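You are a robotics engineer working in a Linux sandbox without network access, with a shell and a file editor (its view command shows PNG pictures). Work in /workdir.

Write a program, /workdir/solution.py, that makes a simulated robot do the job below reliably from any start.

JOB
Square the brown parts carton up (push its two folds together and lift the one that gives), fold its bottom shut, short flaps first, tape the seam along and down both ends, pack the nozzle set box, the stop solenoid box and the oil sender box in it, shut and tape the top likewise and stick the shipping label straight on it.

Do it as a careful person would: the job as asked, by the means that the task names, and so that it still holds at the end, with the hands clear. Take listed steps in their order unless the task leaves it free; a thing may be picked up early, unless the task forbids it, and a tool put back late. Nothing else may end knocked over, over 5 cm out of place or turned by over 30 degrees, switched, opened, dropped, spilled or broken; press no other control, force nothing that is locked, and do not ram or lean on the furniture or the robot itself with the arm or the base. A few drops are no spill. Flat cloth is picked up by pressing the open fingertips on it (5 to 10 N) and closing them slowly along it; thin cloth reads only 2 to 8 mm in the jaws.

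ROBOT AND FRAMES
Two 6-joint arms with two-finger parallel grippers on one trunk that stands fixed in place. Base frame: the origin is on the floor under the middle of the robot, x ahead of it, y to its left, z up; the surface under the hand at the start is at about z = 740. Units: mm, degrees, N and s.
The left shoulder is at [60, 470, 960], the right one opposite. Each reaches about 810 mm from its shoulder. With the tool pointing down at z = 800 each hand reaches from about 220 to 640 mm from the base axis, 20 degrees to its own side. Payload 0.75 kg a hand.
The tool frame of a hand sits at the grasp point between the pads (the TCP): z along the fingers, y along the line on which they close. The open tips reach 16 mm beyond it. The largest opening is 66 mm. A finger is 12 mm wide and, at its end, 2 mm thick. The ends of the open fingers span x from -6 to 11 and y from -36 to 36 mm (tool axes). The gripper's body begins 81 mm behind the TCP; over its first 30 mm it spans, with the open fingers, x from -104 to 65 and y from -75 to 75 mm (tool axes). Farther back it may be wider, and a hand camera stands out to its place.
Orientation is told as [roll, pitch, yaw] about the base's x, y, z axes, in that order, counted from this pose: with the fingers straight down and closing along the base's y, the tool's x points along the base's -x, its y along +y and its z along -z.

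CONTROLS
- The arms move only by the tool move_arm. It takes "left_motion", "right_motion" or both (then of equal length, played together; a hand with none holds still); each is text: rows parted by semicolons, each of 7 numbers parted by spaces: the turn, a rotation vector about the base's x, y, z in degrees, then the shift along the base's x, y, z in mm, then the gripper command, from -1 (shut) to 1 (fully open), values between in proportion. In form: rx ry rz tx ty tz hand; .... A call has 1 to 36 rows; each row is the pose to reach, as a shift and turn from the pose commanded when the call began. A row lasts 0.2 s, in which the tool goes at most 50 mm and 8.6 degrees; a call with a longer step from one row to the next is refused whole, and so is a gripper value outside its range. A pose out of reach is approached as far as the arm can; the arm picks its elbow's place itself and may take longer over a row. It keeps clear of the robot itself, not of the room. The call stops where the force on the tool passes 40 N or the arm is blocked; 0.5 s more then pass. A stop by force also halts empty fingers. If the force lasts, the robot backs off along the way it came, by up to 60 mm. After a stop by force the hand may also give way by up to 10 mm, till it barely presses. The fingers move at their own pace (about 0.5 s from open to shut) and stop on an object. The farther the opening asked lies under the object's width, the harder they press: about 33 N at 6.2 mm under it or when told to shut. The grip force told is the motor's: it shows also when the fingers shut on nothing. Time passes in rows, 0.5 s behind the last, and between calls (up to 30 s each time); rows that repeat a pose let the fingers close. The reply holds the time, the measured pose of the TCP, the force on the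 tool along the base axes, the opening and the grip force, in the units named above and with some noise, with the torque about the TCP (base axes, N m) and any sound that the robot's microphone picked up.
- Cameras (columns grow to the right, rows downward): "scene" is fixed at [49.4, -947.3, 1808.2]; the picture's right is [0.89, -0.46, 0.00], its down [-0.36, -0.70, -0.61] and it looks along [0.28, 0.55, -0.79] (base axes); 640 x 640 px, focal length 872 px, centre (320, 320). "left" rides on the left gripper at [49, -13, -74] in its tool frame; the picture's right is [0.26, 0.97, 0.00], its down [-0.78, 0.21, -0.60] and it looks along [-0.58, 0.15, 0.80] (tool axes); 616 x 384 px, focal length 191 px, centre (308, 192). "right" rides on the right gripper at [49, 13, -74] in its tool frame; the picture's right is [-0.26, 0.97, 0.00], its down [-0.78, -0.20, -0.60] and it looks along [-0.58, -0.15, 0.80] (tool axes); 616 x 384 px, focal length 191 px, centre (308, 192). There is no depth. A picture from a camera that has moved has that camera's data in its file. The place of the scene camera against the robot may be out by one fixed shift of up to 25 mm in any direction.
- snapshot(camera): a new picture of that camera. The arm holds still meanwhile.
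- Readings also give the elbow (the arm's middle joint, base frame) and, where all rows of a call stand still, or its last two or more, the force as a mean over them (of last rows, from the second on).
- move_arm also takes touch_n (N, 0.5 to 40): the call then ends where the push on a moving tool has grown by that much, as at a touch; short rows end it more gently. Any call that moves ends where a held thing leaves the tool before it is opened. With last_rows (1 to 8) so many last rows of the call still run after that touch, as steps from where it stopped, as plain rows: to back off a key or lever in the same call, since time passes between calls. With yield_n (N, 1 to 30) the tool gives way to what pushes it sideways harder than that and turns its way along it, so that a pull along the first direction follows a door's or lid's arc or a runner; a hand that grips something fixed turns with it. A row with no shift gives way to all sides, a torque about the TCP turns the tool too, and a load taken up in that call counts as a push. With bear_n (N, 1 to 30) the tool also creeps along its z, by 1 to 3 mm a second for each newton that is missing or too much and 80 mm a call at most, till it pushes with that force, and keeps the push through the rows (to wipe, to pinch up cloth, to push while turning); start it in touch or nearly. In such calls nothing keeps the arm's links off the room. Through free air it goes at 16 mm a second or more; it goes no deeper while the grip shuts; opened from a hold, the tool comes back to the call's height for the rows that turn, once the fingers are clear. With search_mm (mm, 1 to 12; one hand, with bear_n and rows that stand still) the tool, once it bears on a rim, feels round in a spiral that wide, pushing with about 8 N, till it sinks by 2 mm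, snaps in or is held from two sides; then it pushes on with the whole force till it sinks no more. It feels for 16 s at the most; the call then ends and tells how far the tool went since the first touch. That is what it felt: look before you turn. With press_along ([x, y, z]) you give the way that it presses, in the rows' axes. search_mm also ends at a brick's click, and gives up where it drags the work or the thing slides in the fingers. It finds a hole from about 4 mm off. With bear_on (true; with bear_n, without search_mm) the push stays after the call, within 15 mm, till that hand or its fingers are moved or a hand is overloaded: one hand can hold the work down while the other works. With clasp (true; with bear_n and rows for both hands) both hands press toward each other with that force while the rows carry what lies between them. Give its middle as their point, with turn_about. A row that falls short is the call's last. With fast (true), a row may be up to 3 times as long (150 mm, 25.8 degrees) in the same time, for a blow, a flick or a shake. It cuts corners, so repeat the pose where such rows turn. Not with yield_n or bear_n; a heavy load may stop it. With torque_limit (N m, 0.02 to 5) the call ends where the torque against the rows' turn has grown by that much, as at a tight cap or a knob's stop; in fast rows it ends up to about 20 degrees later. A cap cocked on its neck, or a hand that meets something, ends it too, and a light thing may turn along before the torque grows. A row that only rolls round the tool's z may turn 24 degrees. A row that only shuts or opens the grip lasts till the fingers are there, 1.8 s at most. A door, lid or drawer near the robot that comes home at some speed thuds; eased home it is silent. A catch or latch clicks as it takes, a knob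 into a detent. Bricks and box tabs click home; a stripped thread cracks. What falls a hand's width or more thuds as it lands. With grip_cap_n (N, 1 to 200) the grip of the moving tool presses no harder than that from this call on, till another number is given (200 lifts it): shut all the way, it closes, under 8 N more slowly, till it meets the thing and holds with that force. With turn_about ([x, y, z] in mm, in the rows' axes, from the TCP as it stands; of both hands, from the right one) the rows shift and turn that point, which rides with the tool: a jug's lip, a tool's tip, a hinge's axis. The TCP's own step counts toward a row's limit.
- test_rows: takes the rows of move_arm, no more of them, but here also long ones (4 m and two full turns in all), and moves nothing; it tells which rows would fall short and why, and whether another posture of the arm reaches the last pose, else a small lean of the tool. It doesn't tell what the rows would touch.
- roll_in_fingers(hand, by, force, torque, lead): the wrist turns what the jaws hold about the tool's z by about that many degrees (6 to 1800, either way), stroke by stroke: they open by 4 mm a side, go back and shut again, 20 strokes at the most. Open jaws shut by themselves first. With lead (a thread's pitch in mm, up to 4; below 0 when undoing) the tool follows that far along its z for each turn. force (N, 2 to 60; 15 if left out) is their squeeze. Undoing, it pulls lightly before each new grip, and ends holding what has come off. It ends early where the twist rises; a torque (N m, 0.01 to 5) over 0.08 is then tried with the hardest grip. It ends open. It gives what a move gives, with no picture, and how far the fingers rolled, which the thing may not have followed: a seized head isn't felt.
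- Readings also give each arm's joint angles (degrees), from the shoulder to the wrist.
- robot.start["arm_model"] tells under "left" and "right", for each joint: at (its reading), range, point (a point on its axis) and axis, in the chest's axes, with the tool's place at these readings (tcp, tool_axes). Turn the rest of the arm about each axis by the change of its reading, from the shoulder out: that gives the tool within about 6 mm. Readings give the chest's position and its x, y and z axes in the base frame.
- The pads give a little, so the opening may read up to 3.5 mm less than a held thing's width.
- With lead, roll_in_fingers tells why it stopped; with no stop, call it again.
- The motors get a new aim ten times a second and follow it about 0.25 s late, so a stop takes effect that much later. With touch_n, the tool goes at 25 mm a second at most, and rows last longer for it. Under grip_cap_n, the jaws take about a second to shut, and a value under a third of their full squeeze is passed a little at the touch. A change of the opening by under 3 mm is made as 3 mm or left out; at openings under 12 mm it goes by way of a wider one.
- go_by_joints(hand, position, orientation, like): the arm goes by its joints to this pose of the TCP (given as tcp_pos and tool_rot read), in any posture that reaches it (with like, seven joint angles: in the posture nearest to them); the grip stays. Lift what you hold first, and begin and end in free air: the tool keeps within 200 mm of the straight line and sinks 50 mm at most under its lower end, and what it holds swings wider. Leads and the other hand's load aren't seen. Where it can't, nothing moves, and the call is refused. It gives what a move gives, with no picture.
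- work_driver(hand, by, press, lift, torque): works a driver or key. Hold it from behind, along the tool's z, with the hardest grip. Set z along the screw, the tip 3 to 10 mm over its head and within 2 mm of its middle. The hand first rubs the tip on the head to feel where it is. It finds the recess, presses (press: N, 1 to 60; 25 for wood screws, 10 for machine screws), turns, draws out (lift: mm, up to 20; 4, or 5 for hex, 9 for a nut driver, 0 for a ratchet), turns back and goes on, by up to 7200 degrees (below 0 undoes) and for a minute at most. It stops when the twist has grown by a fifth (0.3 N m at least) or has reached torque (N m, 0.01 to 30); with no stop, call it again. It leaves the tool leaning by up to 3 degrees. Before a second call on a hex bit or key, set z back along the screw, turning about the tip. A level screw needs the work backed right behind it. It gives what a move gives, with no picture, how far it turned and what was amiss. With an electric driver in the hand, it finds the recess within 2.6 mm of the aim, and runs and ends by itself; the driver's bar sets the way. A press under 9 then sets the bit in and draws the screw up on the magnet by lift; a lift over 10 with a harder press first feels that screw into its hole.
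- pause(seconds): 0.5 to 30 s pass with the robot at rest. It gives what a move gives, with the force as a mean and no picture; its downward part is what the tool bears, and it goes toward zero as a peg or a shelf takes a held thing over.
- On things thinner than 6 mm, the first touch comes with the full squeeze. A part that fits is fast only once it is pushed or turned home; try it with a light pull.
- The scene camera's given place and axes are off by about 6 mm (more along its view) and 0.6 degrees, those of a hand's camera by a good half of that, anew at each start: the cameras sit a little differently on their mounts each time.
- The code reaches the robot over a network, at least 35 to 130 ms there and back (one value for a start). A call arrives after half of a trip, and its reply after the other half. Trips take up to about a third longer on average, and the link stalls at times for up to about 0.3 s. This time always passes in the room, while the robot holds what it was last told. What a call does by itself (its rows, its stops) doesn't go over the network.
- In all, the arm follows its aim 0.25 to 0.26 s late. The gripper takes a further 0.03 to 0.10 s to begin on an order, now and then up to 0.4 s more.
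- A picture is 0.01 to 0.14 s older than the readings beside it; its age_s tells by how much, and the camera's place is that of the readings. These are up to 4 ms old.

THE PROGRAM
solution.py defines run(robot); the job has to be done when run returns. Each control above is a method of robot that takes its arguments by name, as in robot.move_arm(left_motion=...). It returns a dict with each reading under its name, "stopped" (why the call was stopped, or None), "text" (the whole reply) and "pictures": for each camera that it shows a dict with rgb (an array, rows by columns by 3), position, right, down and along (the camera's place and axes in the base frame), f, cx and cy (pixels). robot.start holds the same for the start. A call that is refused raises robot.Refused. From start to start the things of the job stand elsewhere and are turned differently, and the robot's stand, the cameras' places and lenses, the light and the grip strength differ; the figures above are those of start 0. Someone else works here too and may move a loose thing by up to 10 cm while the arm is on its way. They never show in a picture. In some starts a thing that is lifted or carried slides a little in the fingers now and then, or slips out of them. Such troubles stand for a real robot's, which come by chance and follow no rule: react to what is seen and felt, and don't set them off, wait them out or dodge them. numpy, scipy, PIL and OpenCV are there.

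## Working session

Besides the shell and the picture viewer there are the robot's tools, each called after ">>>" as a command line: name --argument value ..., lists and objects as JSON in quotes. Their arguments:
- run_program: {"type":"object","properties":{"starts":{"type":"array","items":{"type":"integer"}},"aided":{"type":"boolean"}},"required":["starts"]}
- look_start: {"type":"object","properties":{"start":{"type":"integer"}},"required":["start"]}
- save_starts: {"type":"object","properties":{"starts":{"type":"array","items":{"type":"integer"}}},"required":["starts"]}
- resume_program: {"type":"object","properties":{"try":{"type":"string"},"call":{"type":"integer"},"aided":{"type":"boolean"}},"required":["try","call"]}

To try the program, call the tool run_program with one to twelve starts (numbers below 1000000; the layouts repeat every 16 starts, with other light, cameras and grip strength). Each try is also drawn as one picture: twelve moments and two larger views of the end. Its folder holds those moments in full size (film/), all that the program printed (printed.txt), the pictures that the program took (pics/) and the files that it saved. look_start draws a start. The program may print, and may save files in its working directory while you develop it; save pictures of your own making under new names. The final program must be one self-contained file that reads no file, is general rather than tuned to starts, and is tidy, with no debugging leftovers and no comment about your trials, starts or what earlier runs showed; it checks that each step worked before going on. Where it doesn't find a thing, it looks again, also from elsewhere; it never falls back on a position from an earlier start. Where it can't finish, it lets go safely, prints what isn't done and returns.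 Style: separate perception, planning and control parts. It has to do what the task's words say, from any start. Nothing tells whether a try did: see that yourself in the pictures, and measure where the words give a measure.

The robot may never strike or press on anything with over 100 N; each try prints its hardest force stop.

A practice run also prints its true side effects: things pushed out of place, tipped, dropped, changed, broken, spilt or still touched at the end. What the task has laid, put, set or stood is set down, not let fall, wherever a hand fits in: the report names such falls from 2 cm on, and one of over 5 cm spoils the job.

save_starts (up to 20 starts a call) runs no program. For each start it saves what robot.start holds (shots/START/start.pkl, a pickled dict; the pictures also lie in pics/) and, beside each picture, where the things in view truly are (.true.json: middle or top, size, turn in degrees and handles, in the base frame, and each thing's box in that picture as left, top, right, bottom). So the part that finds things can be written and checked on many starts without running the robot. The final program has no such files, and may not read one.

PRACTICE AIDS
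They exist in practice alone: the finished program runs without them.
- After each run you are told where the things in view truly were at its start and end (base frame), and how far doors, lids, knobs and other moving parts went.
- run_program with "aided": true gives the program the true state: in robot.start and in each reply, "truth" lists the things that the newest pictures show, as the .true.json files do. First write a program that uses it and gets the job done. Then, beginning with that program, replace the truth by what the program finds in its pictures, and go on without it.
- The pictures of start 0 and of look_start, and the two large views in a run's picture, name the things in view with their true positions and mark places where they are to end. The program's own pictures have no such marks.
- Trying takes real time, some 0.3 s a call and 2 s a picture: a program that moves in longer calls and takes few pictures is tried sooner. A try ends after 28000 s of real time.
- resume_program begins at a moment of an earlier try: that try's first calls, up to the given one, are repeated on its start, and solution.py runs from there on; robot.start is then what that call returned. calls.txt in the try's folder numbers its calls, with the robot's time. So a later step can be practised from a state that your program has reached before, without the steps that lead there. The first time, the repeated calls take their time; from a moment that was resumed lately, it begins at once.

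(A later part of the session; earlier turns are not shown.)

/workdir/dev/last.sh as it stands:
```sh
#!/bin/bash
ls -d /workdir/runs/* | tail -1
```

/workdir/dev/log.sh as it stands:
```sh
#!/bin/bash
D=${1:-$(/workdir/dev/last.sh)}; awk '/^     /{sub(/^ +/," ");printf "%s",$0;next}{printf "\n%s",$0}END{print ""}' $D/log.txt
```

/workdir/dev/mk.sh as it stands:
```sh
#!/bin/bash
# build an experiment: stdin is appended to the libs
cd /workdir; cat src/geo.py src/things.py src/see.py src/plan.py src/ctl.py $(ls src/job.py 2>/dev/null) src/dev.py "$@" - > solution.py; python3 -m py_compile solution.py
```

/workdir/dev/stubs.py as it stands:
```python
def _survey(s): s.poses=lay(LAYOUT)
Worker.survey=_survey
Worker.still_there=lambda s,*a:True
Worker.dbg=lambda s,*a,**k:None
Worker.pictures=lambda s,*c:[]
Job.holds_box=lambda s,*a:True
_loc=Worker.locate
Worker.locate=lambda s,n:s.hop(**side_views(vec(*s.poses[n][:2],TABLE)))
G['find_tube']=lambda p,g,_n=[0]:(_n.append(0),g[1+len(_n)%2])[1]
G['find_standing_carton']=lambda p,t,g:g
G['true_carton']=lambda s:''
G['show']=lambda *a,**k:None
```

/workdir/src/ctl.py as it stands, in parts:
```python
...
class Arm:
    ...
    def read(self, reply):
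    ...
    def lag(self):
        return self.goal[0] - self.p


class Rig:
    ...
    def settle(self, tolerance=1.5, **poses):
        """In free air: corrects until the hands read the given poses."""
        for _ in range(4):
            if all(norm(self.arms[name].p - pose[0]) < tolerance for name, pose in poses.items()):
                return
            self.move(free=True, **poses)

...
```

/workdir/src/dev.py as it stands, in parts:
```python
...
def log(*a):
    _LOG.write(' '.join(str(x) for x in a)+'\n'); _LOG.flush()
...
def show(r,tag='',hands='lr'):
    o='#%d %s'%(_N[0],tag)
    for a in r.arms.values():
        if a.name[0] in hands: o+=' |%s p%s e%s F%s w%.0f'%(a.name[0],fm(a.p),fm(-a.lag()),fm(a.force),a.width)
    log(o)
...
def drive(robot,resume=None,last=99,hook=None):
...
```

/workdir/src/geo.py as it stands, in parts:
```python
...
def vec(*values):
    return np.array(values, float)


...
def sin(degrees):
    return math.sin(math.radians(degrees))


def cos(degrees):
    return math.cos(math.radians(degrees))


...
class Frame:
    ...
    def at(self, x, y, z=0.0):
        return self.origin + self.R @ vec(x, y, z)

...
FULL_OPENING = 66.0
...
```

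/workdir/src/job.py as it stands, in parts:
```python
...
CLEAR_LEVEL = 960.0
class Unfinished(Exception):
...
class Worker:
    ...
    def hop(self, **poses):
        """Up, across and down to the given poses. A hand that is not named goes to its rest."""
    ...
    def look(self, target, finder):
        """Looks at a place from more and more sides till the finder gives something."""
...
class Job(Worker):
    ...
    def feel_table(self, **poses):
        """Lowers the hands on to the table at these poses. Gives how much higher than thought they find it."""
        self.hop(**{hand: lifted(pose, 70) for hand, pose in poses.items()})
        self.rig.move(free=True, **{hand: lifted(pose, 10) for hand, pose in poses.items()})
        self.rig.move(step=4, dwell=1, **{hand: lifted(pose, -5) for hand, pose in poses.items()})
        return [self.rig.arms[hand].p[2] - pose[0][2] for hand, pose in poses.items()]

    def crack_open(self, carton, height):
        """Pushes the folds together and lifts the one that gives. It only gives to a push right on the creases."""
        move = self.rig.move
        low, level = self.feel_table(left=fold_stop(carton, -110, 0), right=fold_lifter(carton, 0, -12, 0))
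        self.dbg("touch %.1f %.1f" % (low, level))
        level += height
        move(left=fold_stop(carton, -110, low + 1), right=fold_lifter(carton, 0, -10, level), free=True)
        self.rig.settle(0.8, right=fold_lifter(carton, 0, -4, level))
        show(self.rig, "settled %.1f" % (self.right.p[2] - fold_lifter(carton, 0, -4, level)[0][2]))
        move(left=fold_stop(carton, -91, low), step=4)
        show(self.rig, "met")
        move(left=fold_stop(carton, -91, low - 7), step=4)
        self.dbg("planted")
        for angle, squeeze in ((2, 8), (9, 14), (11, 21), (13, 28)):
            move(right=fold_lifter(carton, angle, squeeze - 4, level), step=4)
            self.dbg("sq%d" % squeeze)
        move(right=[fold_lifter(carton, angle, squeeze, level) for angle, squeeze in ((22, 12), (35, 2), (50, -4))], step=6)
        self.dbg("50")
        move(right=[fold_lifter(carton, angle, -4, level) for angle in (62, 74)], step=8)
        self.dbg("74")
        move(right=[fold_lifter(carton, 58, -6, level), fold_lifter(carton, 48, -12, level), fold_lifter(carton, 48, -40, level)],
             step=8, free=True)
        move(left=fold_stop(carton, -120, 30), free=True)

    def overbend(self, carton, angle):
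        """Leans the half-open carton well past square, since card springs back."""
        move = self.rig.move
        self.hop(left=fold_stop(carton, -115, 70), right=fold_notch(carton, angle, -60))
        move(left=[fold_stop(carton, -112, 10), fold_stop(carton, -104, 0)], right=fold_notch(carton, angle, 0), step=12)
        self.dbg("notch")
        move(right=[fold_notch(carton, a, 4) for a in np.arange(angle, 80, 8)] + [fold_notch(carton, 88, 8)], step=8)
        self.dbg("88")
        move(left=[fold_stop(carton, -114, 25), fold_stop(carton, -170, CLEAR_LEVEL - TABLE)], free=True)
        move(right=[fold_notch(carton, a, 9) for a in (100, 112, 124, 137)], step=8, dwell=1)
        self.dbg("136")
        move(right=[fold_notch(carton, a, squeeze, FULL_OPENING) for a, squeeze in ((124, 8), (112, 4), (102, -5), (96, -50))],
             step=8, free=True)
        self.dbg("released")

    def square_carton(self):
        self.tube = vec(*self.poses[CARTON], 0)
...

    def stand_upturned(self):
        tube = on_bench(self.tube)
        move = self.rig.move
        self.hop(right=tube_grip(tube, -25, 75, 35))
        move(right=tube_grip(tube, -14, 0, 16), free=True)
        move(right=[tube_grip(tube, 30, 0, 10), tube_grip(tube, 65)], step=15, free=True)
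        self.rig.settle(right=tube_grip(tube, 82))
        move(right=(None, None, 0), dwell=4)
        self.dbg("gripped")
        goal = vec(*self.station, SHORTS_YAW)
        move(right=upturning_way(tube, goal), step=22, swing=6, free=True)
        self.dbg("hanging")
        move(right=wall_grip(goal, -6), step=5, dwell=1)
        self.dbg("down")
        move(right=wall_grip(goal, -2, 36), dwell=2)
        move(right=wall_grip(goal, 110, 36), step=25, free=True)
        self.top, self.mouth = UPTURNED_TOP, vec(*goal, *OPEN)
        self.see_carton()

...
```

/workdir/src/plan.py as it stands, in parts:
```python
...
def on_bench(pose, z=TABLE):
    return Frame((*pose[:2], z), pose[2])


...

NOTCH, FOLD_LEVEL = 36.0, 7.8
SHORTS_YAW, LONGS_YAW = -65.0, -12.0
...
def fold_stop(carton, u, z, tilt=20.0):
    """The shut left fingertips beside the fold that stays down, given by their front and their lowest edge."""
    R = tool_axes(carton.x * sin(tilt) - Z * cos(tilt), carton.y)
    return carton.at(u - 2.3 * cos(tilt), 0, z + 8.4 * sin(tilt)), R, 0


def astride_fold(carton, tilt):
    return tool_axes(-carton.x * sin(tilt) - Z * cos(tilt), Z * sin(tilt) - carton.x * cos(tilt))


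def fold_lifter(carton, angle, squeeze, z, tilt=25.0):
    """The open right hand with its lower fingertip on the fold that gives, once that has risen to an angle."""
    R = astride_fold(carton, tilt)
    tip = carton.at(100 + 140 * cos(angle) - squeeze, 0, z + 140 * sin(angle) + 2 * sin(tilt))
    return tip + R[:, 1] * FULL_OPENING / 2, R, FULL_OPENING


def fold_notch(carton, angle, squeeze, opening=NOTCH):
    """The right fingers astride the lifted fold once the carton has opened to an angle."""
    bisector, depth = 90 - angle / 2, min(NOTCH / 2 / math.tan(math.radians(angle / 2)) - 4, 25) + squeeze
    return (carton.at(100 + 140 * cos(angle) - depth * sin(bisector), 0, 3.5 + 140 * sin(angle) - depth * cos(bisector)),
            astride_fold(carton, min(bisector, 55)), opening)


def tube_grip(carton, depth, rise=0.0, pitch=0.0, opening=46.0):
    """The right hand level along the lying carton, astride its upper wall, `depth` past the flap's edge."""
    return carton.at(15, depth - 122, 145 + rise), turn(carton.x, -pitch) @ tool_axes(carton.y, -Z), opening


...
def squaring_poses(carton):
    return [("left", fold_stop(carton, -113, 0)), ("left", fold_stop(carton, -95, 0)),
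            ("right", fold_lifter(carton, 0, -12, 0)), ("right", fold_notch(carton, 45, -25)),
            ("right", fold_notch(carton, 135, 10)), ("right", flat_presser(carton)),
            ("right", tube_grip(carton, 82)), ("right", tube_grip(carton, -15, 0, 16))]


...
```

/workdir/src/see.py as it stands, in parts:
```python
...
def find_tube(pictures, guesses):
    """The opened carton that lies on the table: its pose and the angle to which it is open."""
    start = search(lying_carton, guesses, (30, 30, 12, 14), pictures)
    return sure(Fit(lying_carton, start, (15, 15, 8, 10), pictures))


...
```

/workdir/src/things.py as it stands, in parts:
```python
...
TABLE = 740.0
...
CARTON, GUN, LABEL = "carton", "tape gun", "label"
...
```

```bash
cd /workdir; python3 - <<'EOF'
p=open('src/plan.py').read()
a=p.index('def fold_notch'); b=p.index('def tube_grip')
p=p[:a]+'''def top_presser(carton, angle, press):
    """From there the hand leans over, so that its other fingertip bears on the upper wall instead."""
    R = astride_fold(carton, -9)
    return carton.at(36 + 140 * cos(angle), 0, 7.5 + 140 * sin(angle) - press) - R[:, 1] * FULL_OPENING / 2, R, FULL_OPENING


'''+p[b:]
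p=p.replace('''("right", fold_notch(carton, 45, -25)),
            ("right", fold_notch(carton, 135, 10))''','''("right", fold_lifter(carton, 45, -25, 0)),
            ("right", top_presser(carton, 135, 5))''')
p=p.replace('NOTCH, FOLD_LEVEL = 36.0, 7.8','FOLD_LEVEL = 7.8')
open('src/plan.py','w').write(p)
j=open('src/job.py').read()
a=j.index('    def crack_open'); b=j.index('    def stand_upturned')
j=j[:a]+'''    def crack_open(self, carton, height):
        """Pushes the folds together and lifts the one that gives. It only gives to a push right on the creases."""
        move = self.rig.move
        low, level = self.feel_table(left=fold_stop(carton, -110, 0), right=fold_lifter(carton, 0, -12, 0))
        self.dbg("touch %.1f %.1f" % (low, level))
        level += height
        move(left=fold_stop(carton, -110, low + 1), right=fold_lifter(carton, 0, -10, level), free=True)
        self.rig.settle(1.0, right=fold_lifter(carton, 0, -4, level))
        show(self.rig, "settled %.1f" % (self.right.p[2] - fold_lifter(carton, 0, -4, level)[0][2]))
        move(left=[fold_stop(carton, -93, low), fold_stop(carton, -93, low - 6)], step=4)
        way = [fold_lifter(carton, *step, level) for step in ((2, 4), (9, 11), (15, 15), (23, 10), (36, -1))]
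        if move(right=way, step=4) and -self.right.lag() @ carton.x < 10 and self.right.force @ carton.x < 14:
            self.dbg("cracked")
            return True
        self.dbg("locked")
        move(right=[fold_lifter(carton, angle, -2, level) for angle in (25, 12, 2)], step=8)
        move(left=fold_stop(carton, -115, 15), right=fold_lifter(carton, 2, -20, level), free=True)
        return False

    def take_fold(self, carton, angle):
        """Brings the hands to the folds of a carton that is partly open."""
        self.hop(left=fold_stop(carton, -115, 70), right=fold_lifter(carton, angle, -25, 40))
        self.rig.move(left=[fold_stop(carton, -112, 10), fold_stop(carton, -100, 0)],
                      right=[fold_lifter(carton, angle, -18, -3), fold_lifter(carton, angle, 0, -3)], step=8)

    def overbend(self, carton, angle):
        """Leans the opening carton well past square, since card springs back."""
        move = self.rig.move
        move(right=[fold_lifter(carton, a, -1, 3) for a in np.linspace(angle, 92, 7)[1:]], step=8)
        self.dbg("92")
        move(right=[fold_lifter(carton, 92, -1, 1, 3), top_presser(carton, 92, 7)], swing=3, dwell=1)
        self.dbg("over")
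        move(left=[fold_stop(carton, -114, 25), fold_stop(carton, -170, CLEAR_LEVEL - TABLE)], free=True)
        move(right=[top_presser(carton, a, 7) for a in (100, 112, 124, 134, 141)], step=8, dwell=1)
        self.dbg("136")
        move(right=[top_presser(carton, *step) for step in ((128, 3), (114, 0), (102, -6), (96, -50))], step=8, free=True)
        self.dbg("released")

    def square_carton(self):
        self.tube = vec(*self.poses[CARTON], 0)
        heights = itertools.cycle(FOLD_LEVEL + vec(0, 1.5, -1.5))
        for _ in range(9):
            carton, angle = on_bench(self.tube), self.tube[3]
            if angle > 12:
                self.take_fold(carton, angle)
                self.overbend(carton, angle)
            elif self.crack_open(carton, next(heights)):
                self.overbend(carton, 36)
            guesses = [vec(*self.tube[:3], angle) for angle in (3, 30, 60, 90)]
            self.tube = self.look(carton.at(0, 0, 70), lambda pictures: find_tube(pictures, guesses))
            log("tube", self.tube)
            if self.tube is None:
                break
            if self.tube[3] > 86:
                return
        raise Unfinished("the carton doesn't open")

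'''+j[b:]
open('src/job.py','w').write(j)
EOF
sed -i "s/G\['find_tube'\]=.*/G['find_tube']=lambda p,g:g[-1]/" dev/stubs.py
dev/mk.sh <<'EOF'
def run(robot): drive(robot)
EOF
python3 dev/fake.py 2 13; dev/mk.sh <<'EOF'
def run(robot): drive(robot,resume=('076_start2',2))
EOF
```

```text
2 | == ck4 @60 t=107 END
13 | == ck4 @67 t=119 END | IKWARN#61 right [  54.   20.   77.    4.   77. -177.] 96 | IKWARN#63 right [  61.   22.   88.   -1.   70. -235.] 131 | IKWARN#64 right [  60.   22.   87.    0.   71. -235.] 127 | IKWARN#65 right [  60.   21.   85.    0.   74. -235.] 120 | IKWARN#66 right [  59.   16.   70.    1.   91. -227.] 78
```

>>> resume_program --try "076_start2" --call 51 --aided true

```text
start 2: the program ran to its end; ended at 164 s after 72 calls; force stops 1, the hardest at 40 N; side effects: none; picture: runs/081_start2/film.png
truly, at the start (base frame, mm): brown parts carton middle [390.0, -63.0, 742.0], turned -94.0 degrees; nozzle set box middle [224.0, 260.0, 756.0], turned 66.0 degrees; brown parts carton inside top [346.0, -60.0, 813.0], turned -94.0 degrees; stop solenoid box middle [317.0, 104.0, 762.0], turned -113.0 degrees; oil sender box middle [335.0, 281.0, 760.0], turned -20.0 degrees; shipping label middle [449.0, 228.0, 815.0], turned -58.0 degrees; label feeder middle [477.0, 245.0, 777.0], turned -58.0 degrees; brown parts carton left bottom flap middle [310.0, -28.0, 748.0], turned to 0.0 degrees (shut 90.0, open 0.0); brown parts carton front bottom flap middle [304.0, -57.0, 742.0], turned to 0.0 degrees (shut 90.0, open 0.0); brown parts carton back bottom flap middle [294.0, -197.0, 751.0], turned to 0.0 degrees (shut 90.0, open 0.0); brown parts carton left wall middle [393.0, -33.0, 748.0], turned to 2.0 degrees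 (shut 90.0, open 0.0); brown parts carton back wall middle [381.0, -203.0, 751.0], turned to 178.0 degrees (shut 90.0, open 0.0); brown parts carton left top flap middle [475.0, -39.0, 748.0], turned to 0.0 degrees (shut 90.0, open 0.0); brown parts carton front top flap middle [477.0, -70.0, 742.0], turned to 0.0 degrees (shut 90.0, open 0.0); brown parts carton back top flap middle [467.0, -209.0, 751.0], turned to 0.0 degrees (shut 90.0, open 0.0)
truly, at the end (base frame, mm): brown parts carton middle [427.0, -237.0, 830.0], turned 166.0 degrees; nozzle set box middle [224.0, 260.0, 756.0], turned 66.0 degrees; brown parts carton inside top [377.0, -179.0, 865.0], turned 166.0 degrees; stop solenoid box middle [307.0, 173.0, 762.0], turned -90.0 degrees; oil sender box middle [335.0, 281.0, 760.0], turned -20.0 degrees; shipping label middle [449.0, 228.0, 815.0], turned -58.0 degrees; brown parts carton left top flap middle [385.0, -312.0, 920.0], turned to -0.6 degrees (shut 90.0, open 0.0); brown parts carton left wall middle [405.0, -232.0, 920.0], turned to 60.7 degrees (shut 90.0, open 0.0); brown parts carton back top flap middle [267.0, -286.0, 832.0], turned to -0.3 degrees (shut 90.0, open 0.0); brown parts carton front top flap middle [405.0, -321.0, 830.0], turned to 1.2 degrees (shut 90.0, open 0.0); brown parts carton left bottom flap middle [425.0, -152.0, 920.0], turned to 0.0 degrees (shut 90.0, open 0.0); brown parts carton back wall middle [288.0, -203.0, 832.0], turned to 119.3 degrees (shut 90.0, open 0.0); label feeder middle [477.0, 245.0, 777.0], turned -58.0 degrees; brown parts carton back bottom flap middle [309.0, -119.0, 832.0], turned to 0.6 degrees (shut 90.0, open 0.0); brown parts carton front bottom flap middle [447.0, -153.0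, 830.0], turned to 0.3 degrees (shut 90.0, open 0.0); blue tape gun middle [398.0, -516.0, 769.0], turned 29.0 degrees
truly, parts that move: brown parts carton left bottom flap turns from 90 (shut) to 0 (open) degrees: 0 at the start, 0 to 0 on the way, 0 at the end; brown parts carton front bottom flap turns from 90 (shut) to 0 (open) degrees: 0 at the start, 0 to 0.3 on the way, 0.3 at the end; brown parts carton back bottom flap turns from 90 (shut) to 0 (open) degrees: 0 at the start, -1.3 to 0.6 on the way, 0.6 at the end; brown parts carton left wall turns from 90 (shut) to 0 (open) degrees: 2 at the start, 2 to 135 on the way, 60.7 at the end; brown parts carton back wall turns from 90 (shut) to 0 (open) degrees: 178 at the start, 45 to 178 on the way, 119.3 at the end; brown parts carton left top flap turns from 90 (shut) to 0 (open) degrees: 0 at the start, -0.6 to 0 on the way, -0.6 at the end; brown parts carton front top flap turns from 90 (shut) to 0 (open) degrees: 0 at the start, 0 to 1.2 on the way, 1.2 at the end; brown parts carton back top flap turns from 90 (shut) to 0 (open) degrees: 0 at the start, -0.3 to 0 on the way, -0.3 at the end
```

```bash
cd /workdir; dev/log.sh | cut -c1-200 | head -30
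```

```text
== ck2 @51 t=58.0 square the carton
#55 touch 1.0 -0.5 |l p407,56,744 e2,-4,6 F-9,10,9 w0 |r p355,-272,754 e-0,-1,4 F-19,-11,26 w66 CARTON(385,-56,742)y-99t0 lw=2
#61 settled 0.7 |l p407,56,749 e0,-0,1 F2,-2,-3 w0 |r p357,-264,763 e-0,-0,-0 F4,2,-2 w66
#63 cracked |l p413,49,744 e11,6,6 F-1,11,10 w0 |r p362,-237,842 e1,-4,-2 F-1,-6,-2 w66 CARTON(392,-57,744)y-101t1 lw=34
#65 92 |l p418,49,748 e16,6,10 F-1,19,14 w0 |r p382,-126,898 e4,-10,-0 F-9,-18,7 w66 CARTON(391,-60,742)y-101t0 lw=90
#67 over |l p418,48,748 e16,5,11 F2,11,10 w0 |r p383,-118,892 e5,-4,6 F-5,-10,7 w65 CARTON(392,-61,742)y-100t0 lw=91
  IKWARN#69 right [ 55.  63.  26.  -3. 100.  67.] 5
#70 136 |l p414,124,967 e0,0,2 F2,-2,-2 w0 |r p396,-9,852 e2,2,19 F-7,-12,15 w65 CARTON(387,-60,754)y-100t7 lw=135
  IKWARN#71 right [ 55.  62.  27.  -3. 100.  67.] 5
#72 released |l p414,124,969 e1,1,3 F2,-1,-2 w0 |r p380,-105,944 e-0,-0,-0 F0,2,-3 w66 CARTON(386,-61,742)y-100t0 lw=82
tube [389.8 -56.4 -99.6  83.5]
#82 92 |l p420,44,749 e13,-0,6 F-3,12,8 w0 |r p381,-131,893 e2,-9,-5 F-6,-14,-2 w66 CARTON(388,-66,743)y-100t1 lw=92
#84 over |l p420,44,749 e14,-0,6 F-0,6,6 w0 |r p384,-121,892 e5,-2,7 F-5,-9,5 w65 CARTON(389,-67,742)y-100t0 lw=93
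  IKWARN#86 right [ 54.  63.  26.  -3. 100.  67.] 5
#87 136 |l p421,112,964 e1,-0,2 F1,-0,-2 w0 |r p397,-15,853 e1,1,19 F-8,-12,15 w65 CARTON(386,-66,755)y-99t8 lw=135
#89 released |l p422,112,966 e1,-0,4 F1,-1,-2 w0 |r p382,-111,945 e-0,-0,-0 F0,-0,-4 w66 CARTON(386,-65,742)y-99t0 lw=88
tube [389.6 -61.1 -99.1  89. ]
== ck3 @95 t=126.6 stand it bottom up
  STOP#98 None ["right hand out of reach, approached as far as the arm can: row 2 (row 2: the arm would meet the robot's body; short by 14.0 mm and 2.0 degrees)"]
  STOP#99 None ["right hand out of reach, approached as far as the arm can: row 1 (row 1: the arm would meet the robot's body; short by 42.0 mm and 8.0 degrees)"]
  STOP#100 None ["right hand out of reach, approached as far as the arm can: row 1 (row 1: the arm would meet the robot's body; short by 39.0 mm and 8.0 degrees)"]
  STOP#101 None ["right hand out of reach, approached as far as the arm can: row 1 (row 1: the arm would meet the robot's body; short by 42.0 mm and 7.0 degrees)"]
  STOP#102 None ["right hand out of reach, approached as far as the arm can: row 1 (row 1: the arm would meet the robot's body; short by 41.0 mm and 7.0 degrees)"]
#103 gripped |l p298,331,1010 e-1,2,-0 F2,-2,0 w66 |r p270,-58,885 e0,-0,0 F-0,2,3 w3 CARTON(386,-65,742)y-99t0 lw=88
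  STOP#106 stopped in row 9 (right hand): the force on the tool passed its limit  []
#106 hanging |l p297,331,1010 e-2,2,0 F2,-0,1 w66 |r p291,-66,947 e-0,-0,-0 F0,-2,-3 w0 CARTON(430,-238,828)y166t59 lw=60
#108 down |l p297,331,1010 e-2,2,0 F1,-1,1 w66 |r p286,-75,920 e3,2,24 F1,1,2 w0 CARTON(427,-237,830)y166t61 lw=61
UNFINISHED the carton isn't standing where it should
```

```bash
cd /workdir; sed -n '/^def run/,$p' runs/019_start2/solution.py | cut -c1-230; grep -h "would meet" runs/*/log.txt | cut -c1-200 | head -12; sed -n 96,99p runs/081_start2/calls.txt | cut -c1-300
```

```text
def run(robot):
    a=Arms(robot); q=Sq((391,-59),-95); a.cmd['left']=q.L(-94,1.8)[:2]; a.cmd['right']=q.arc(50,10,3.9)[:2]; a.grip={'left':-1,'right':-1}
    a.go(right=q.R(165,105,50),step=8); a.show(); a.state()
    RR=tool_axes(-q.u,Z)
    if RR[0,0]>0: RR=tool_axes(-q.u,-Z)
    Rp=lambda uu,z,g=.5:tip(q.P(uu,0,z),RR,g)
    a.go(right=[q.R(160,100,70),Rp(160,105,-1)],left=[q.L(-110,80,30),q.L(-104,99,55)],rot=6); a.show('ready'); a.state()
    a.go(right=Rp(150,105),hold=2); a.show(); a.state()
    for uu in (120,103):
        a.go(right=Rp(uu,105),step=10); a.show(uu); a.state()
    a.go(right=(None,None),left=(None,None),hold=8,bear_n=8,clasp=True); a.show('clasp'); print(a.now['text']); a.state()
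    a.go(right=(a.cmd['right'][0]+Z*70,None),left=(a.cmd['left'][0]+Z*70,None),step=8,bear_n=8,clasp=True); a.show('up'); a.state()
    a.go(right=(None,turn(-q.u,90)@a.cmd['right'][1]),left=(None,None),rot=5,bear_n=8,clasp=True); a.show('rot'); print(a.state().get('carton'))
  STOP None ["right hand out of reach, approached as far as the arm can: row 1 (row 1: the arm would meet the robot's body; short by 23.0 mm and 4.0 degrees)"]
  STOP None ["right hand out of reach, approached as far as the arm can: row 1 (row 1: the arm would meet the robot's body; short by 22.0 mm and 4.0 degrees)"]
  STOP None ["right hand out of reach, approached as far as the arm can: row 1 (row 1: the arm would meet the robot's body; short by 23.0 mm and 4.0 degrees)"]
  STOP None ["right hand out of reach, approached as far as the arm can: row 1 (row 1: the arm would meet the robot's body; short by 4.0 mm and 0.0 degrees)"]
  STOP None ["right hand out of reach, approached as far as the arm can: row 1 (row 1: the arm would meet the robot's body; short by 32.0 mm and 1.0 degrees)"]
  STOP None ["right hand out of reach, approached as far as the arm can: row 1 (row 1: the arm would meet the robot's body; short by 32.0 mm and 1.0 degrees)"]
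  STOP None ["right hand out of reach, approached as far as the arm can: row 1 (row 1: the arm would meet the robot's body; short by 32.0 mm and 1.0 degrees)"]
{'stopped': None, 'text': "right hand would fall short: row 3 (row 3: the arm would meet the robot's body; short by 93.0 mm and 0.0 degrees; no clear posture reaches the last pose from here)", 'right 
down 60 right hand would fall short: row 3 (row 3: the arm would meet the robot's body; short by 93.0 mm and 0.0 degrees; no clear posture reaches the last pose from here)
down 120 right hand would fall short: row 3 (row 3: the arm would meet the robot's body; short by 92.0 mm and 0.0 degrees; no clear posture reaches the last pose from here)
down 160 right hand would fall short: row 3 (row 3: the arm would meet the robot's body; short by 94.0 mm and 0.0 degrees; no clear posture reaches the last pose from here)
down 200 right hand would fall short: row 3 (row 3: the arm would meet the robot's body; short by 37.0 mm and 0.0 degrees; no clear posture reaches the last pose from here; it does with the tool turne
96 130.1 s move_arm
97 131.3 s move_arm
98 132.2 s move_arm
99 133.0 s move_arm
```

```bash
cd /workdir; grep -l "would meet" runs/*/log.txt; for r in 020 021 022 023 024; do echo "## $r"; sed -n '/^def run/,$p' runs/${r}_start2/solution.py | cut -c1-200 | head -14; done | head -60
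```

```text
runs/022_start2/log.txt
runs/023_start2/log.txt
runs/068_start2/log.txt
runs/081_start2/log.txt
## 020
def run(robot):
    a=Arms(robot); q=Sq((391,-59),-95); a.cmd['left']=q.L(-94,1.8)[:2]; a.cmd['right']=q.arc(50,10,3.9)[:2]; a.grip={'left':-1,'right':-1}
    zl,zr=5.8,3.9
    a.go(left=q.L(-98,zl-3,35),rot=4)
    a.go(right=[q.arc(x,8,zr-10) for x in (60,70,80)],step=10); a.state()
    a.go(right=[q.arc(x,6,zr-10) for x in (65,50,35)]+[q.arc(30,-30,zr)],step=15); a.state()
    a.go(right=notch(q,30,zr,du=45)); a.show(); a.state()
    a.go(right=[notch(q,x,zr,4) for x in (35,45,60,75,88)],step=10); a.show('88'); a.state()
    a.go(right=notch(q,88,zr,12),step=4); a.show('press'); a.state()
    a.go(left=[q.L(-130,20,35),q.L(-170,200,35)]); a.show('left off'); a.state()
    for x in (100,115,130):
        a.go(right=notch(q,x,zr,12),step=8); a.show(x); a.state()
    for x in (145,160,172):
        a.go(right=notch(q,x,zr,12,du=142*(sc(130)[1]-sc(x)[1])),step=8); a.show(x); a.state()
## 021
def run(robot):
    a=Arms(robot); q=Sq((390,-56),-87); a.grip['left']=-1
    RR=tool_axes(-q.u,Z)
    if RR[0,0]>0: RR=tool_axes(-q.u,-Z)
    Rp=lambda uu,z,g=.6:tip(q.P(uu,0,z),RR,g)
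    a.go(right=[q.R(190,190,60),Rp(150,150),Rp(125,105)],left=[q.L(-140,150,40),q.L(-125,100,52)],rot=6); a.show('ready')
    a.settle(right=Rp(112,105)[:2],left=q.L(-112,100,52)[:2]); a.show(); a.state()
    a.go(right=(None,None),left=(None,None),hold=10,bear_n=7,clasp=True); a.show('clasp'); a.state()
    a.go(right=(a.cmd['right'][0]+Z*80,None),left=(a.cmd['left'][0]+Z*80,None),step=8,bear_n=7,clasp=True); a.show('up'); a.state()
    a.go(right=(None,turn(-q.u,90)@a.cmd['right'][1]),left=(None,None),rot=5,bear_n=7,clasp=True); a.show('rot'); print(a.state().get('carton'))
    p,R=a.cmd['right']; R2=turn(q.v,-25)@R
    if R2[2,2]>0: R2=turn(q.v,25)@R
    a.go(right=(p+16*R[:,2]-16*R2[:,2]-Z*40,R2),left=(a.cmd['left'][0]-Z*40,None),rot=3,bear_n=7,clasp=True); a.show('rock'); print(a.state().get('carton'))
    a.go(right=(a.cmd['right'][0]-Z*30,None),left=(a.cmd['left'][0]-Z*30,None),step=4,bear_n=7,clasp=True); a.show('down'); print(a.state().get('carton'))
## 022
def run(robot):
    a=Arms(robot); q=Sq((390,-56),-87); a.grip['left']=-1
    R0=tool_axes(q.v,-Z)
    a.go(left=([330,200,1000],tool_axes([-0.2,-.8,-.55],[-1,0,0]),1))
    a.go(right=[([330,-200,1010],tool_axes([0.2,0.2,-1],[-1,0,0]),0),(q.P(15,-160,200),turn(q.u,-30)@R0,0),(q.P(15,-155,149),R0,0)]); a.show(); print(a.now['right_joint angles']); a.state(); a.snap('r
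    a.settle(right=(q.P(15,-140,148),R0))
    a.go(right=(a.cmd['right'][0]+q.v*70,None),step=15);a.settle(right=(q.P(15,-54,148),R0)); a.show('in'); a.state()
    a.go(right=(None,None,-1),hold=4); a.show('grip'); a.state()
    R1=turn(-q.u,90)@R0; R2=TOOL_DOWN
    a.go(right=[(q.P(15,-54,200),R0),(q.P(15,-40,260),turn(-q.u,35)@R0)],step=20,rot=5); a.show(); print(a.state().get('carton'))
    a.go(right=[(q.P(15,0,260),R1),([370,-132,970],R2)],step=20,rot=5); a.show(); print(a.state().get('carton'))
    a.go(right=([370,-132,914],R2),step=5,hold=2); a.show(); print(a.state().get('carton'))
    a.go(right=(None,None,0),hold=3); a.go(right=([370,-132,1050],R2)); a.show(); print(a.state().get('carton'))
## 023
def run(robot):
    a=Arms(robot)
    def test(h,*poses):
        p0,R0=a.cmd[h]
        r=robot.test_rows(**{h+'_motion':";".join(" ".join("%.2f"%x for x in (*rotvec(R@R0.T),*(vec(*p)-p0),0)) for p,R in poses)})
        return r
    first=True
    for name,R,xs in [('down',TOOL_DOWN,(60,120,160,200,240)),('hv',tool_axes(X,-Z),(240,280,320,360,400,440)),('hh',tool_axes(X,Y),(240,280,320,360,400)),('hv20',tool_axes(vec(1,.36,0),-Z),(240,280,3
      for x in xs:
        r=test('right',((350,-200,1050),TOOL_DOWN),((x,-70,1050),R),((x,-70,750),R))
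        if first: print({k:v for k,v in r.items() if k!='pictures'}); first=False
        print(name,x,r['text'][:200].replace('\n',' '))
## 024
def run(robot):
    a=Arms(robot); q=Sq((390,-56),-87); a.grip['left']=-1
```

View /workdir/runs/081_start2/film.png

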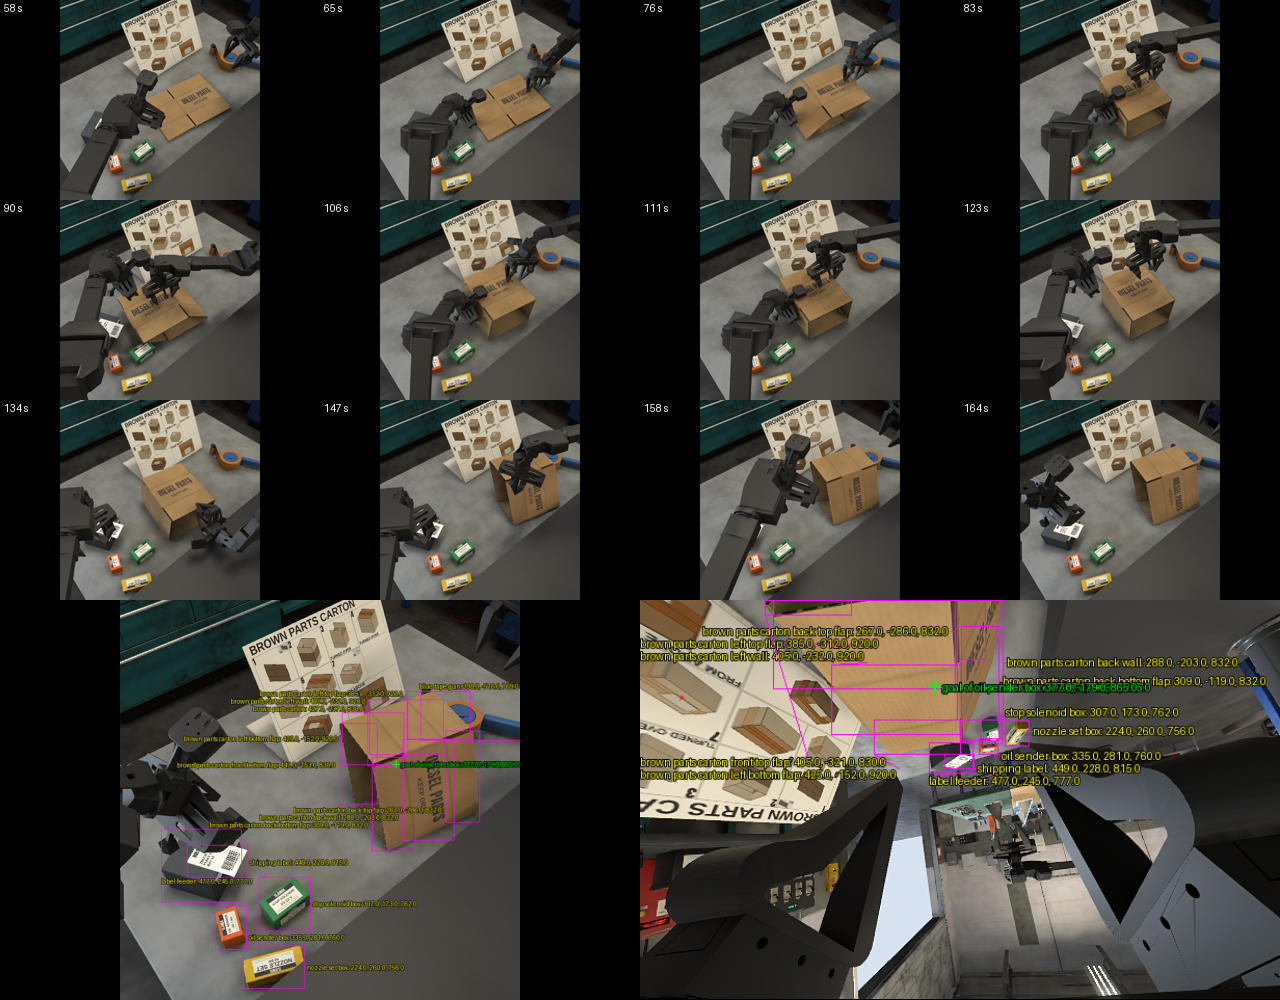

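```bash
cd /workdir; sed -n '/^def run/,$p' runs/024_start2/solution.py | cut -c1-260; grep -v "^{" runs/023_start2/log.txt | sed 's/right hand would fall short://; s/; no clear.*//; s/the arm would meet the robot.s body/body/' | cut -c1-90; grep -o "(('down'.*\|\[('down'.*" runs/023_start2/solution.py | cut -c150-420
```

```text
def run(robot):
    a=Arms(robot); q=Sq((390,-56),-87); a.grip['left']=-1
    R0=tool_axes(q.v,-Z); Rp=lambda d:turn(-q.u,d)@R0
    a.go(left=([330,250,1000],tool_axes([-0.2,-.8,-.55],[-1,0,0]),1))
    a.go(right=[([330,-200,1010],tool_axes([0.2,0.2,-1],[-1,0,0]),0),(q.P(15,-160,200),Rp(30),0.5),(q.P(15,-150,146),Rp(16),.5)]); a.show(); a.snap('right')
    a.go(right=[(q.P(15,-105,144),Rp(10)),(q.P(15,-70,144),R0)],step=15);a.settle(right=(q.P(15,-54,148),R0)); a.show('in'); a.state()
    a.go(right=(None,None,-1),hold=4); a.show('grip'); a.state()
    R2=TOOL_DOWN
    a.go(right=[(q.P(15,-54,200),R0),(q.P(15,-40,270),Rp(35))],step=20,rot=5); a.show(); print(a.state().get('carton'))
    a.go(right=[(q.P(15,0,270),Rp(90)),([370,-132,980],R2)],step=20,rot=5); a.show(); print(a.state().get('carton'))
    a.go(right=([370,-132,912],R2),step=5,hold=2); a.show(); print(a.state().get('carton'))
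    a.go(right=(None,None,0),hold=3); a.go(right=([370,-132,1050],R2)); a.show(); print(a.state().get('carton'))
down 60  row 3 (row 3: body; short by 93.0 mm and 0.0 degrees
down 120  row 3 (row 3: body; short by 92.0 mm and 0.0 degrees
down 160  row 3 (row 3: body; short by 94.0 mm and 0.0 degrees
down 200  row 3 (row 3: body; short by 37.0 mm and 0.0 degrees
down 240 every row is in reach
hv 240  row 3 (row 3: body; short by 149.0 mm and 0.0 degrees
hv 280  row 3 (row 3: body; short by 113.0 mm and 0.0 degrees
hv 320  row 3 (row 3: body; short by 113.0 mm and 0.0 degrees
hv 360  row 3 (row 3: body; short by 104.0 mm and 0.0 degrees
hv 400  row 3 (row 3: body; short by 55.0 mm and 0.0 degrees
hv 440 every row is in reach
hh 240  row 3 (row 3: body; short by 141.0 mm and 0.0 degrees
hh 280  row 3 (row 3: body; short by 117.0 mm and 0.0 degrees
hh 320  row 3 (row 3: body; short by 117.0 mm and 0.0 degrees
hh 360  row 3 (row 3: body; short by 109.0 mm and 0.0 degrees
hh 400  row 3 (row 3: body; short by 81.0 mm and 0.0 degrees
hv20 240  row 3 (row 3: body; short by 151.0 mm and 0.0 degrees
hv20 280  row 3 (row 3: body; short by 131.0 mm and 0.0 degrees
hv20 320  row 3 (row 3: body; short by 111.0 mm and 0.0 degrees
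es(vec(1,.36,0),-Z),(240,280,320))]:
```

```bash
cd /workdir; python3 - <<'EOF'
p=open('src/plan.py').read()
p=p.replace('def tube_grip(carton, depth, rise=0.0, pitch=0.0, opening=46.0):','def tube_grip(carton, depth, rise=0.0, pitch=0.0, opening=FULL_OPENING):')
p=p.replace('("right", tube_grip(carton, -15, 0, 16))','("right", tube_grip(carton, -12, 3, 24))')
open('src/plan.py','w').write(p)
j=open('src/job.py').read()
j=j.replace("for a in (100, 112, 124, 134, 141)], step=8, dwell=1)","for a in (100, 112, 124, 132, 137)], step=8, dwell=15)")
j=j.replace('''        self.hop(right=tube_grip(tube, -25, 75, 35))
        move(right=tube_grip(tube, -14, 0, 16), free=True)
        move(right=[tube_grip(tube, 30, 0, 10), tube_grip(tube, 65)], step=15, free=True)
''','''        self.hop(right=tube_grip(tube, -25, 80, 38))
        move(right=[tube_grip(tube, -20, 15, 28), tube_grip(tube, -8, 5, 24)], free=True)
        move(right=[tube_grip(tube, 50, -6, 22), tube_grip(tube, 80, -3, 12), tube_grip(tube, 82)], step=15, free=True)
''')
open('src/job.py','w').write(j)
EOF
dev/mk.sh <<'EOF'
def run(robot): drive(robot,resume=('076_start2',2))
EOF
```

```text
(no output)
```

>>> resume_program --try "076_start2" --call 51 --aided true

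```text
start 2: the program ran to its end; ended at 130 s after 44 calls; force stops 0; side effects: none; picture: runs/082_start2/film.png
truly, at the start (base frame, mm): brown parts carton middle [390.0, -63.0, 742.0], turned -94.0 degrees; nozzle set box middle [224.0, 260.0, 756.0], turned 66.0 degrees; brown parts carton inside top [346.0, -60.0, 813.0], turned -94.0 degrees; stop solenoid box middle [317.0, 104.0, 762.0], turned -113.0 degrees; oil sender box middle [335.0, 281.0, 760.0], turned -20.0 degrees; shipping label middle [449.0, 228.0, 815.0], turned -58.0 degrees; label feeder middle [477.0, 245.0, 777.0], turned -58.0 degrees; brown parts carton left bottom flap middle [310.0, -28.0, 748.0], turned to 0.0 degrees (shut 90.0, open 0.0); brown parts carton front bottom flap middle [304.0, -57.0, 742.0], turned to 0.0 degrees (shut 90.0, open 0.0); brown parts carton back bottom flap middle [294.0, -197.0, 751.0], turned to 0.0 degrees (shut 90.0, open 0.0); brown parts carton left wall middle [393.0, -33.0, 748.0], turned to 2.0 degrees (shut 90.0, open 0.0); brown parts carton back wall middle [381.0, -203.0, 751.0], turned to 178.0 degrees (shut 90.0, open 0.0); brown parts carton left top flap middle [475.0, -39.0, 748.0], turned to 0.0 degrees (shut 90.0, open 0.0); brown parts carton front top flap middle [477.0, -70.0, 742.0], turned to 0.0 degrees (shut 90.0, open 0.0); brown parts carton back top flap middle [467.0, -209.0, 751.0], turned to 0.0 degrees (shut 90.0, open 0.0)
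truly, at the end (base frame, mm): brown parts carton middle [422.0, -36.0, 861.0], turned 115.0 degrees; nozzle set box middle [224.0, 260.0, 756.0], turned 66.0 degrees; brown parts carton inside top [357.0, -66.0, 906.0], turned 115.0 degrees; stop solenoid box middle [307.0, 173.0, 762.0], turned -90.0 degrees; oil sender box middle [335.0, 281.0, 760.0], turned -20.0 degrees; shipping label middle [449.0, 228.0, 815.0], turned -58.0 degrees; brown parts carton right bottom flap middle [312.0, 31.0, 944.0], turned to -0.0 degrees (shut 90.0, open 0.0); brown parts carton left bottom flap middle [398.0, -154.0, 944.0], turned to 0.0 degrees (shut 90.0, open 0.0); brown parts carton back bottom flap middle [288.0, -87.0, 948.0], turned to 0.0 degrees (shut 90.0, open 0.0); brown parts carton right wall middle [312.0, 31.0, 861.0], turned to 85.8 degrees (shut 90.0, open 0.0); brown parts carton front bottom flap middle [422.0, -36.0, 948.0], turned to 0.4 degrees (shut 90.0, open 0.0); brown parts carton left wall middle [398.0, -154.0, 861.0], turned to 85.8 degrees (shut 90.0, open 0.0); brown parts carton back wall middle [288.0, -87.0, 861.0], turned to 94.2 degrees (shut 90.0, open 0.0); brown parts carton right top flap middle [312.0, 31.0, 779.0], turned to -0.0 degrees (shut 90.0, open 0.0); brown parts carton left top flap middle [397.0, -154.0, 779.0], turned to 0.0 degrees (shut 90.0, open 0.0); brown parts carton back top flap middle [287.0, -87.0, 775.0], turned to -0.7 degrees (shut 90.0, open 0.0)
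truly, parts that move: brown parts carton left bottom flap turns from 90 (shut) to 0 (open) degrees: 0 at the start, 0 to 0 on the way, 0 at the end; brown parts carton front bottom flap turns from 90 (shut) to 0 (open) degrees: 0 at the start, 0 to 0.4 on the way, 0.4 at the end; brown parts carton back bottom flap turns from 90 (shut) to 0 (open) degrees: 0 at the start, 0 to 0 on the way, 0 at the end; brown parts carton left wall turns from 90 (shut) to 0 (open) degrees: 2 at the start, 2 to 135 on the way, 85.8 at the end; brown parts carton back wall turns from 90 (shut) to 0 (open) degrees: 178 at the start, 45 to 178 on the way, 94.2 at the end; brown parts carton left top flap turns from 90 (shut) to 0 (open) degrees: 0 at the start, 0 to 0 on the way, 0 at the end; brown parts carton front top flap turns from 90 (shut) to 0 (open) degrees: 0 at the start, 0 to 0.1 on the way, 0.1 at the end; brown parts carton back top flap turns from 90 (shut) to 0 (open) degrees: 0 at the start, -0.7 to 0 on the way, -0.7 at the end
```

```bash
cd /workdir; dev/log.sh | cut -c1-200 | tail -n +5
```

```text
#63 cracked |l p416,47,744 e14,4,7 F-1,12,8 w0 |r p361,-237,841 e0,-3,-3 F-2,-6,-3 w66 CARTON(391,-58,743)y-101t0 lw=35
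#65 92 |l p421,46,748 e19,3,11 F-1,20,14 w0 |r p381,-127,897 e3,-10,-0 F-7,-18,8 w66 CARTON(390,-62,742)y-101t0 lw=91
#67 over |l p421,46,748 e19,3,11 F2,10,9 w0 |r p383,-118,892 e5,-4,7 F-4,-10,7 w65 CARTON(392,-64,742)y-100t0 lw=91
#70 136 |l p417,121,970 e1,1,3 F0,-0,-1 w0 |r p393,-16,852 e-0,1,11 F-4,-9,9 w65 CARTON(384,-63,750)y-100t5 lw=135
#72 released |l p418,121,972 e1,1,5 F2,-1,-1 w0 |r p380,-104,945 e-0,-0,-0 F2,3,-2 w66 CARTON(384,-63,742)y-99t0 lw=88
tube [387.9 -58.5 -99.2  88.6]
== ck3 @78 t=101.0 stand it bottom up
#83 gripped |l p299,331,1012 e-1,1,-0 F2,-1,-0 w66 |r p345,-69,886 e-1,-2,1 F-0,2,0 w3 CARTON(383,-63,743)y-100t0 lw=88
#86 hanging |l p299,332,1012 e-2,2,0 F2,-1,0 w66 |r p285,-76,918 e-0,-0,-0 F2,1,1 w3 CARTON(419,-33,877)y114t89 lw=87
#88 down |l p299,332,1012 e-2,2,0 F1,-1,-1 w66 |r p286,-77,900 e2,-0,4 F1,-0,12 w3 CARTON(422,-35,862)y115t90 lw=86
#95 see_carton -> None carton 358,-59,-64,4,-6,1,1 true 355,-62,-69 b=0 f=0 l=0 l=86 r=-0
== ck4 @95 t=129.4 END
```

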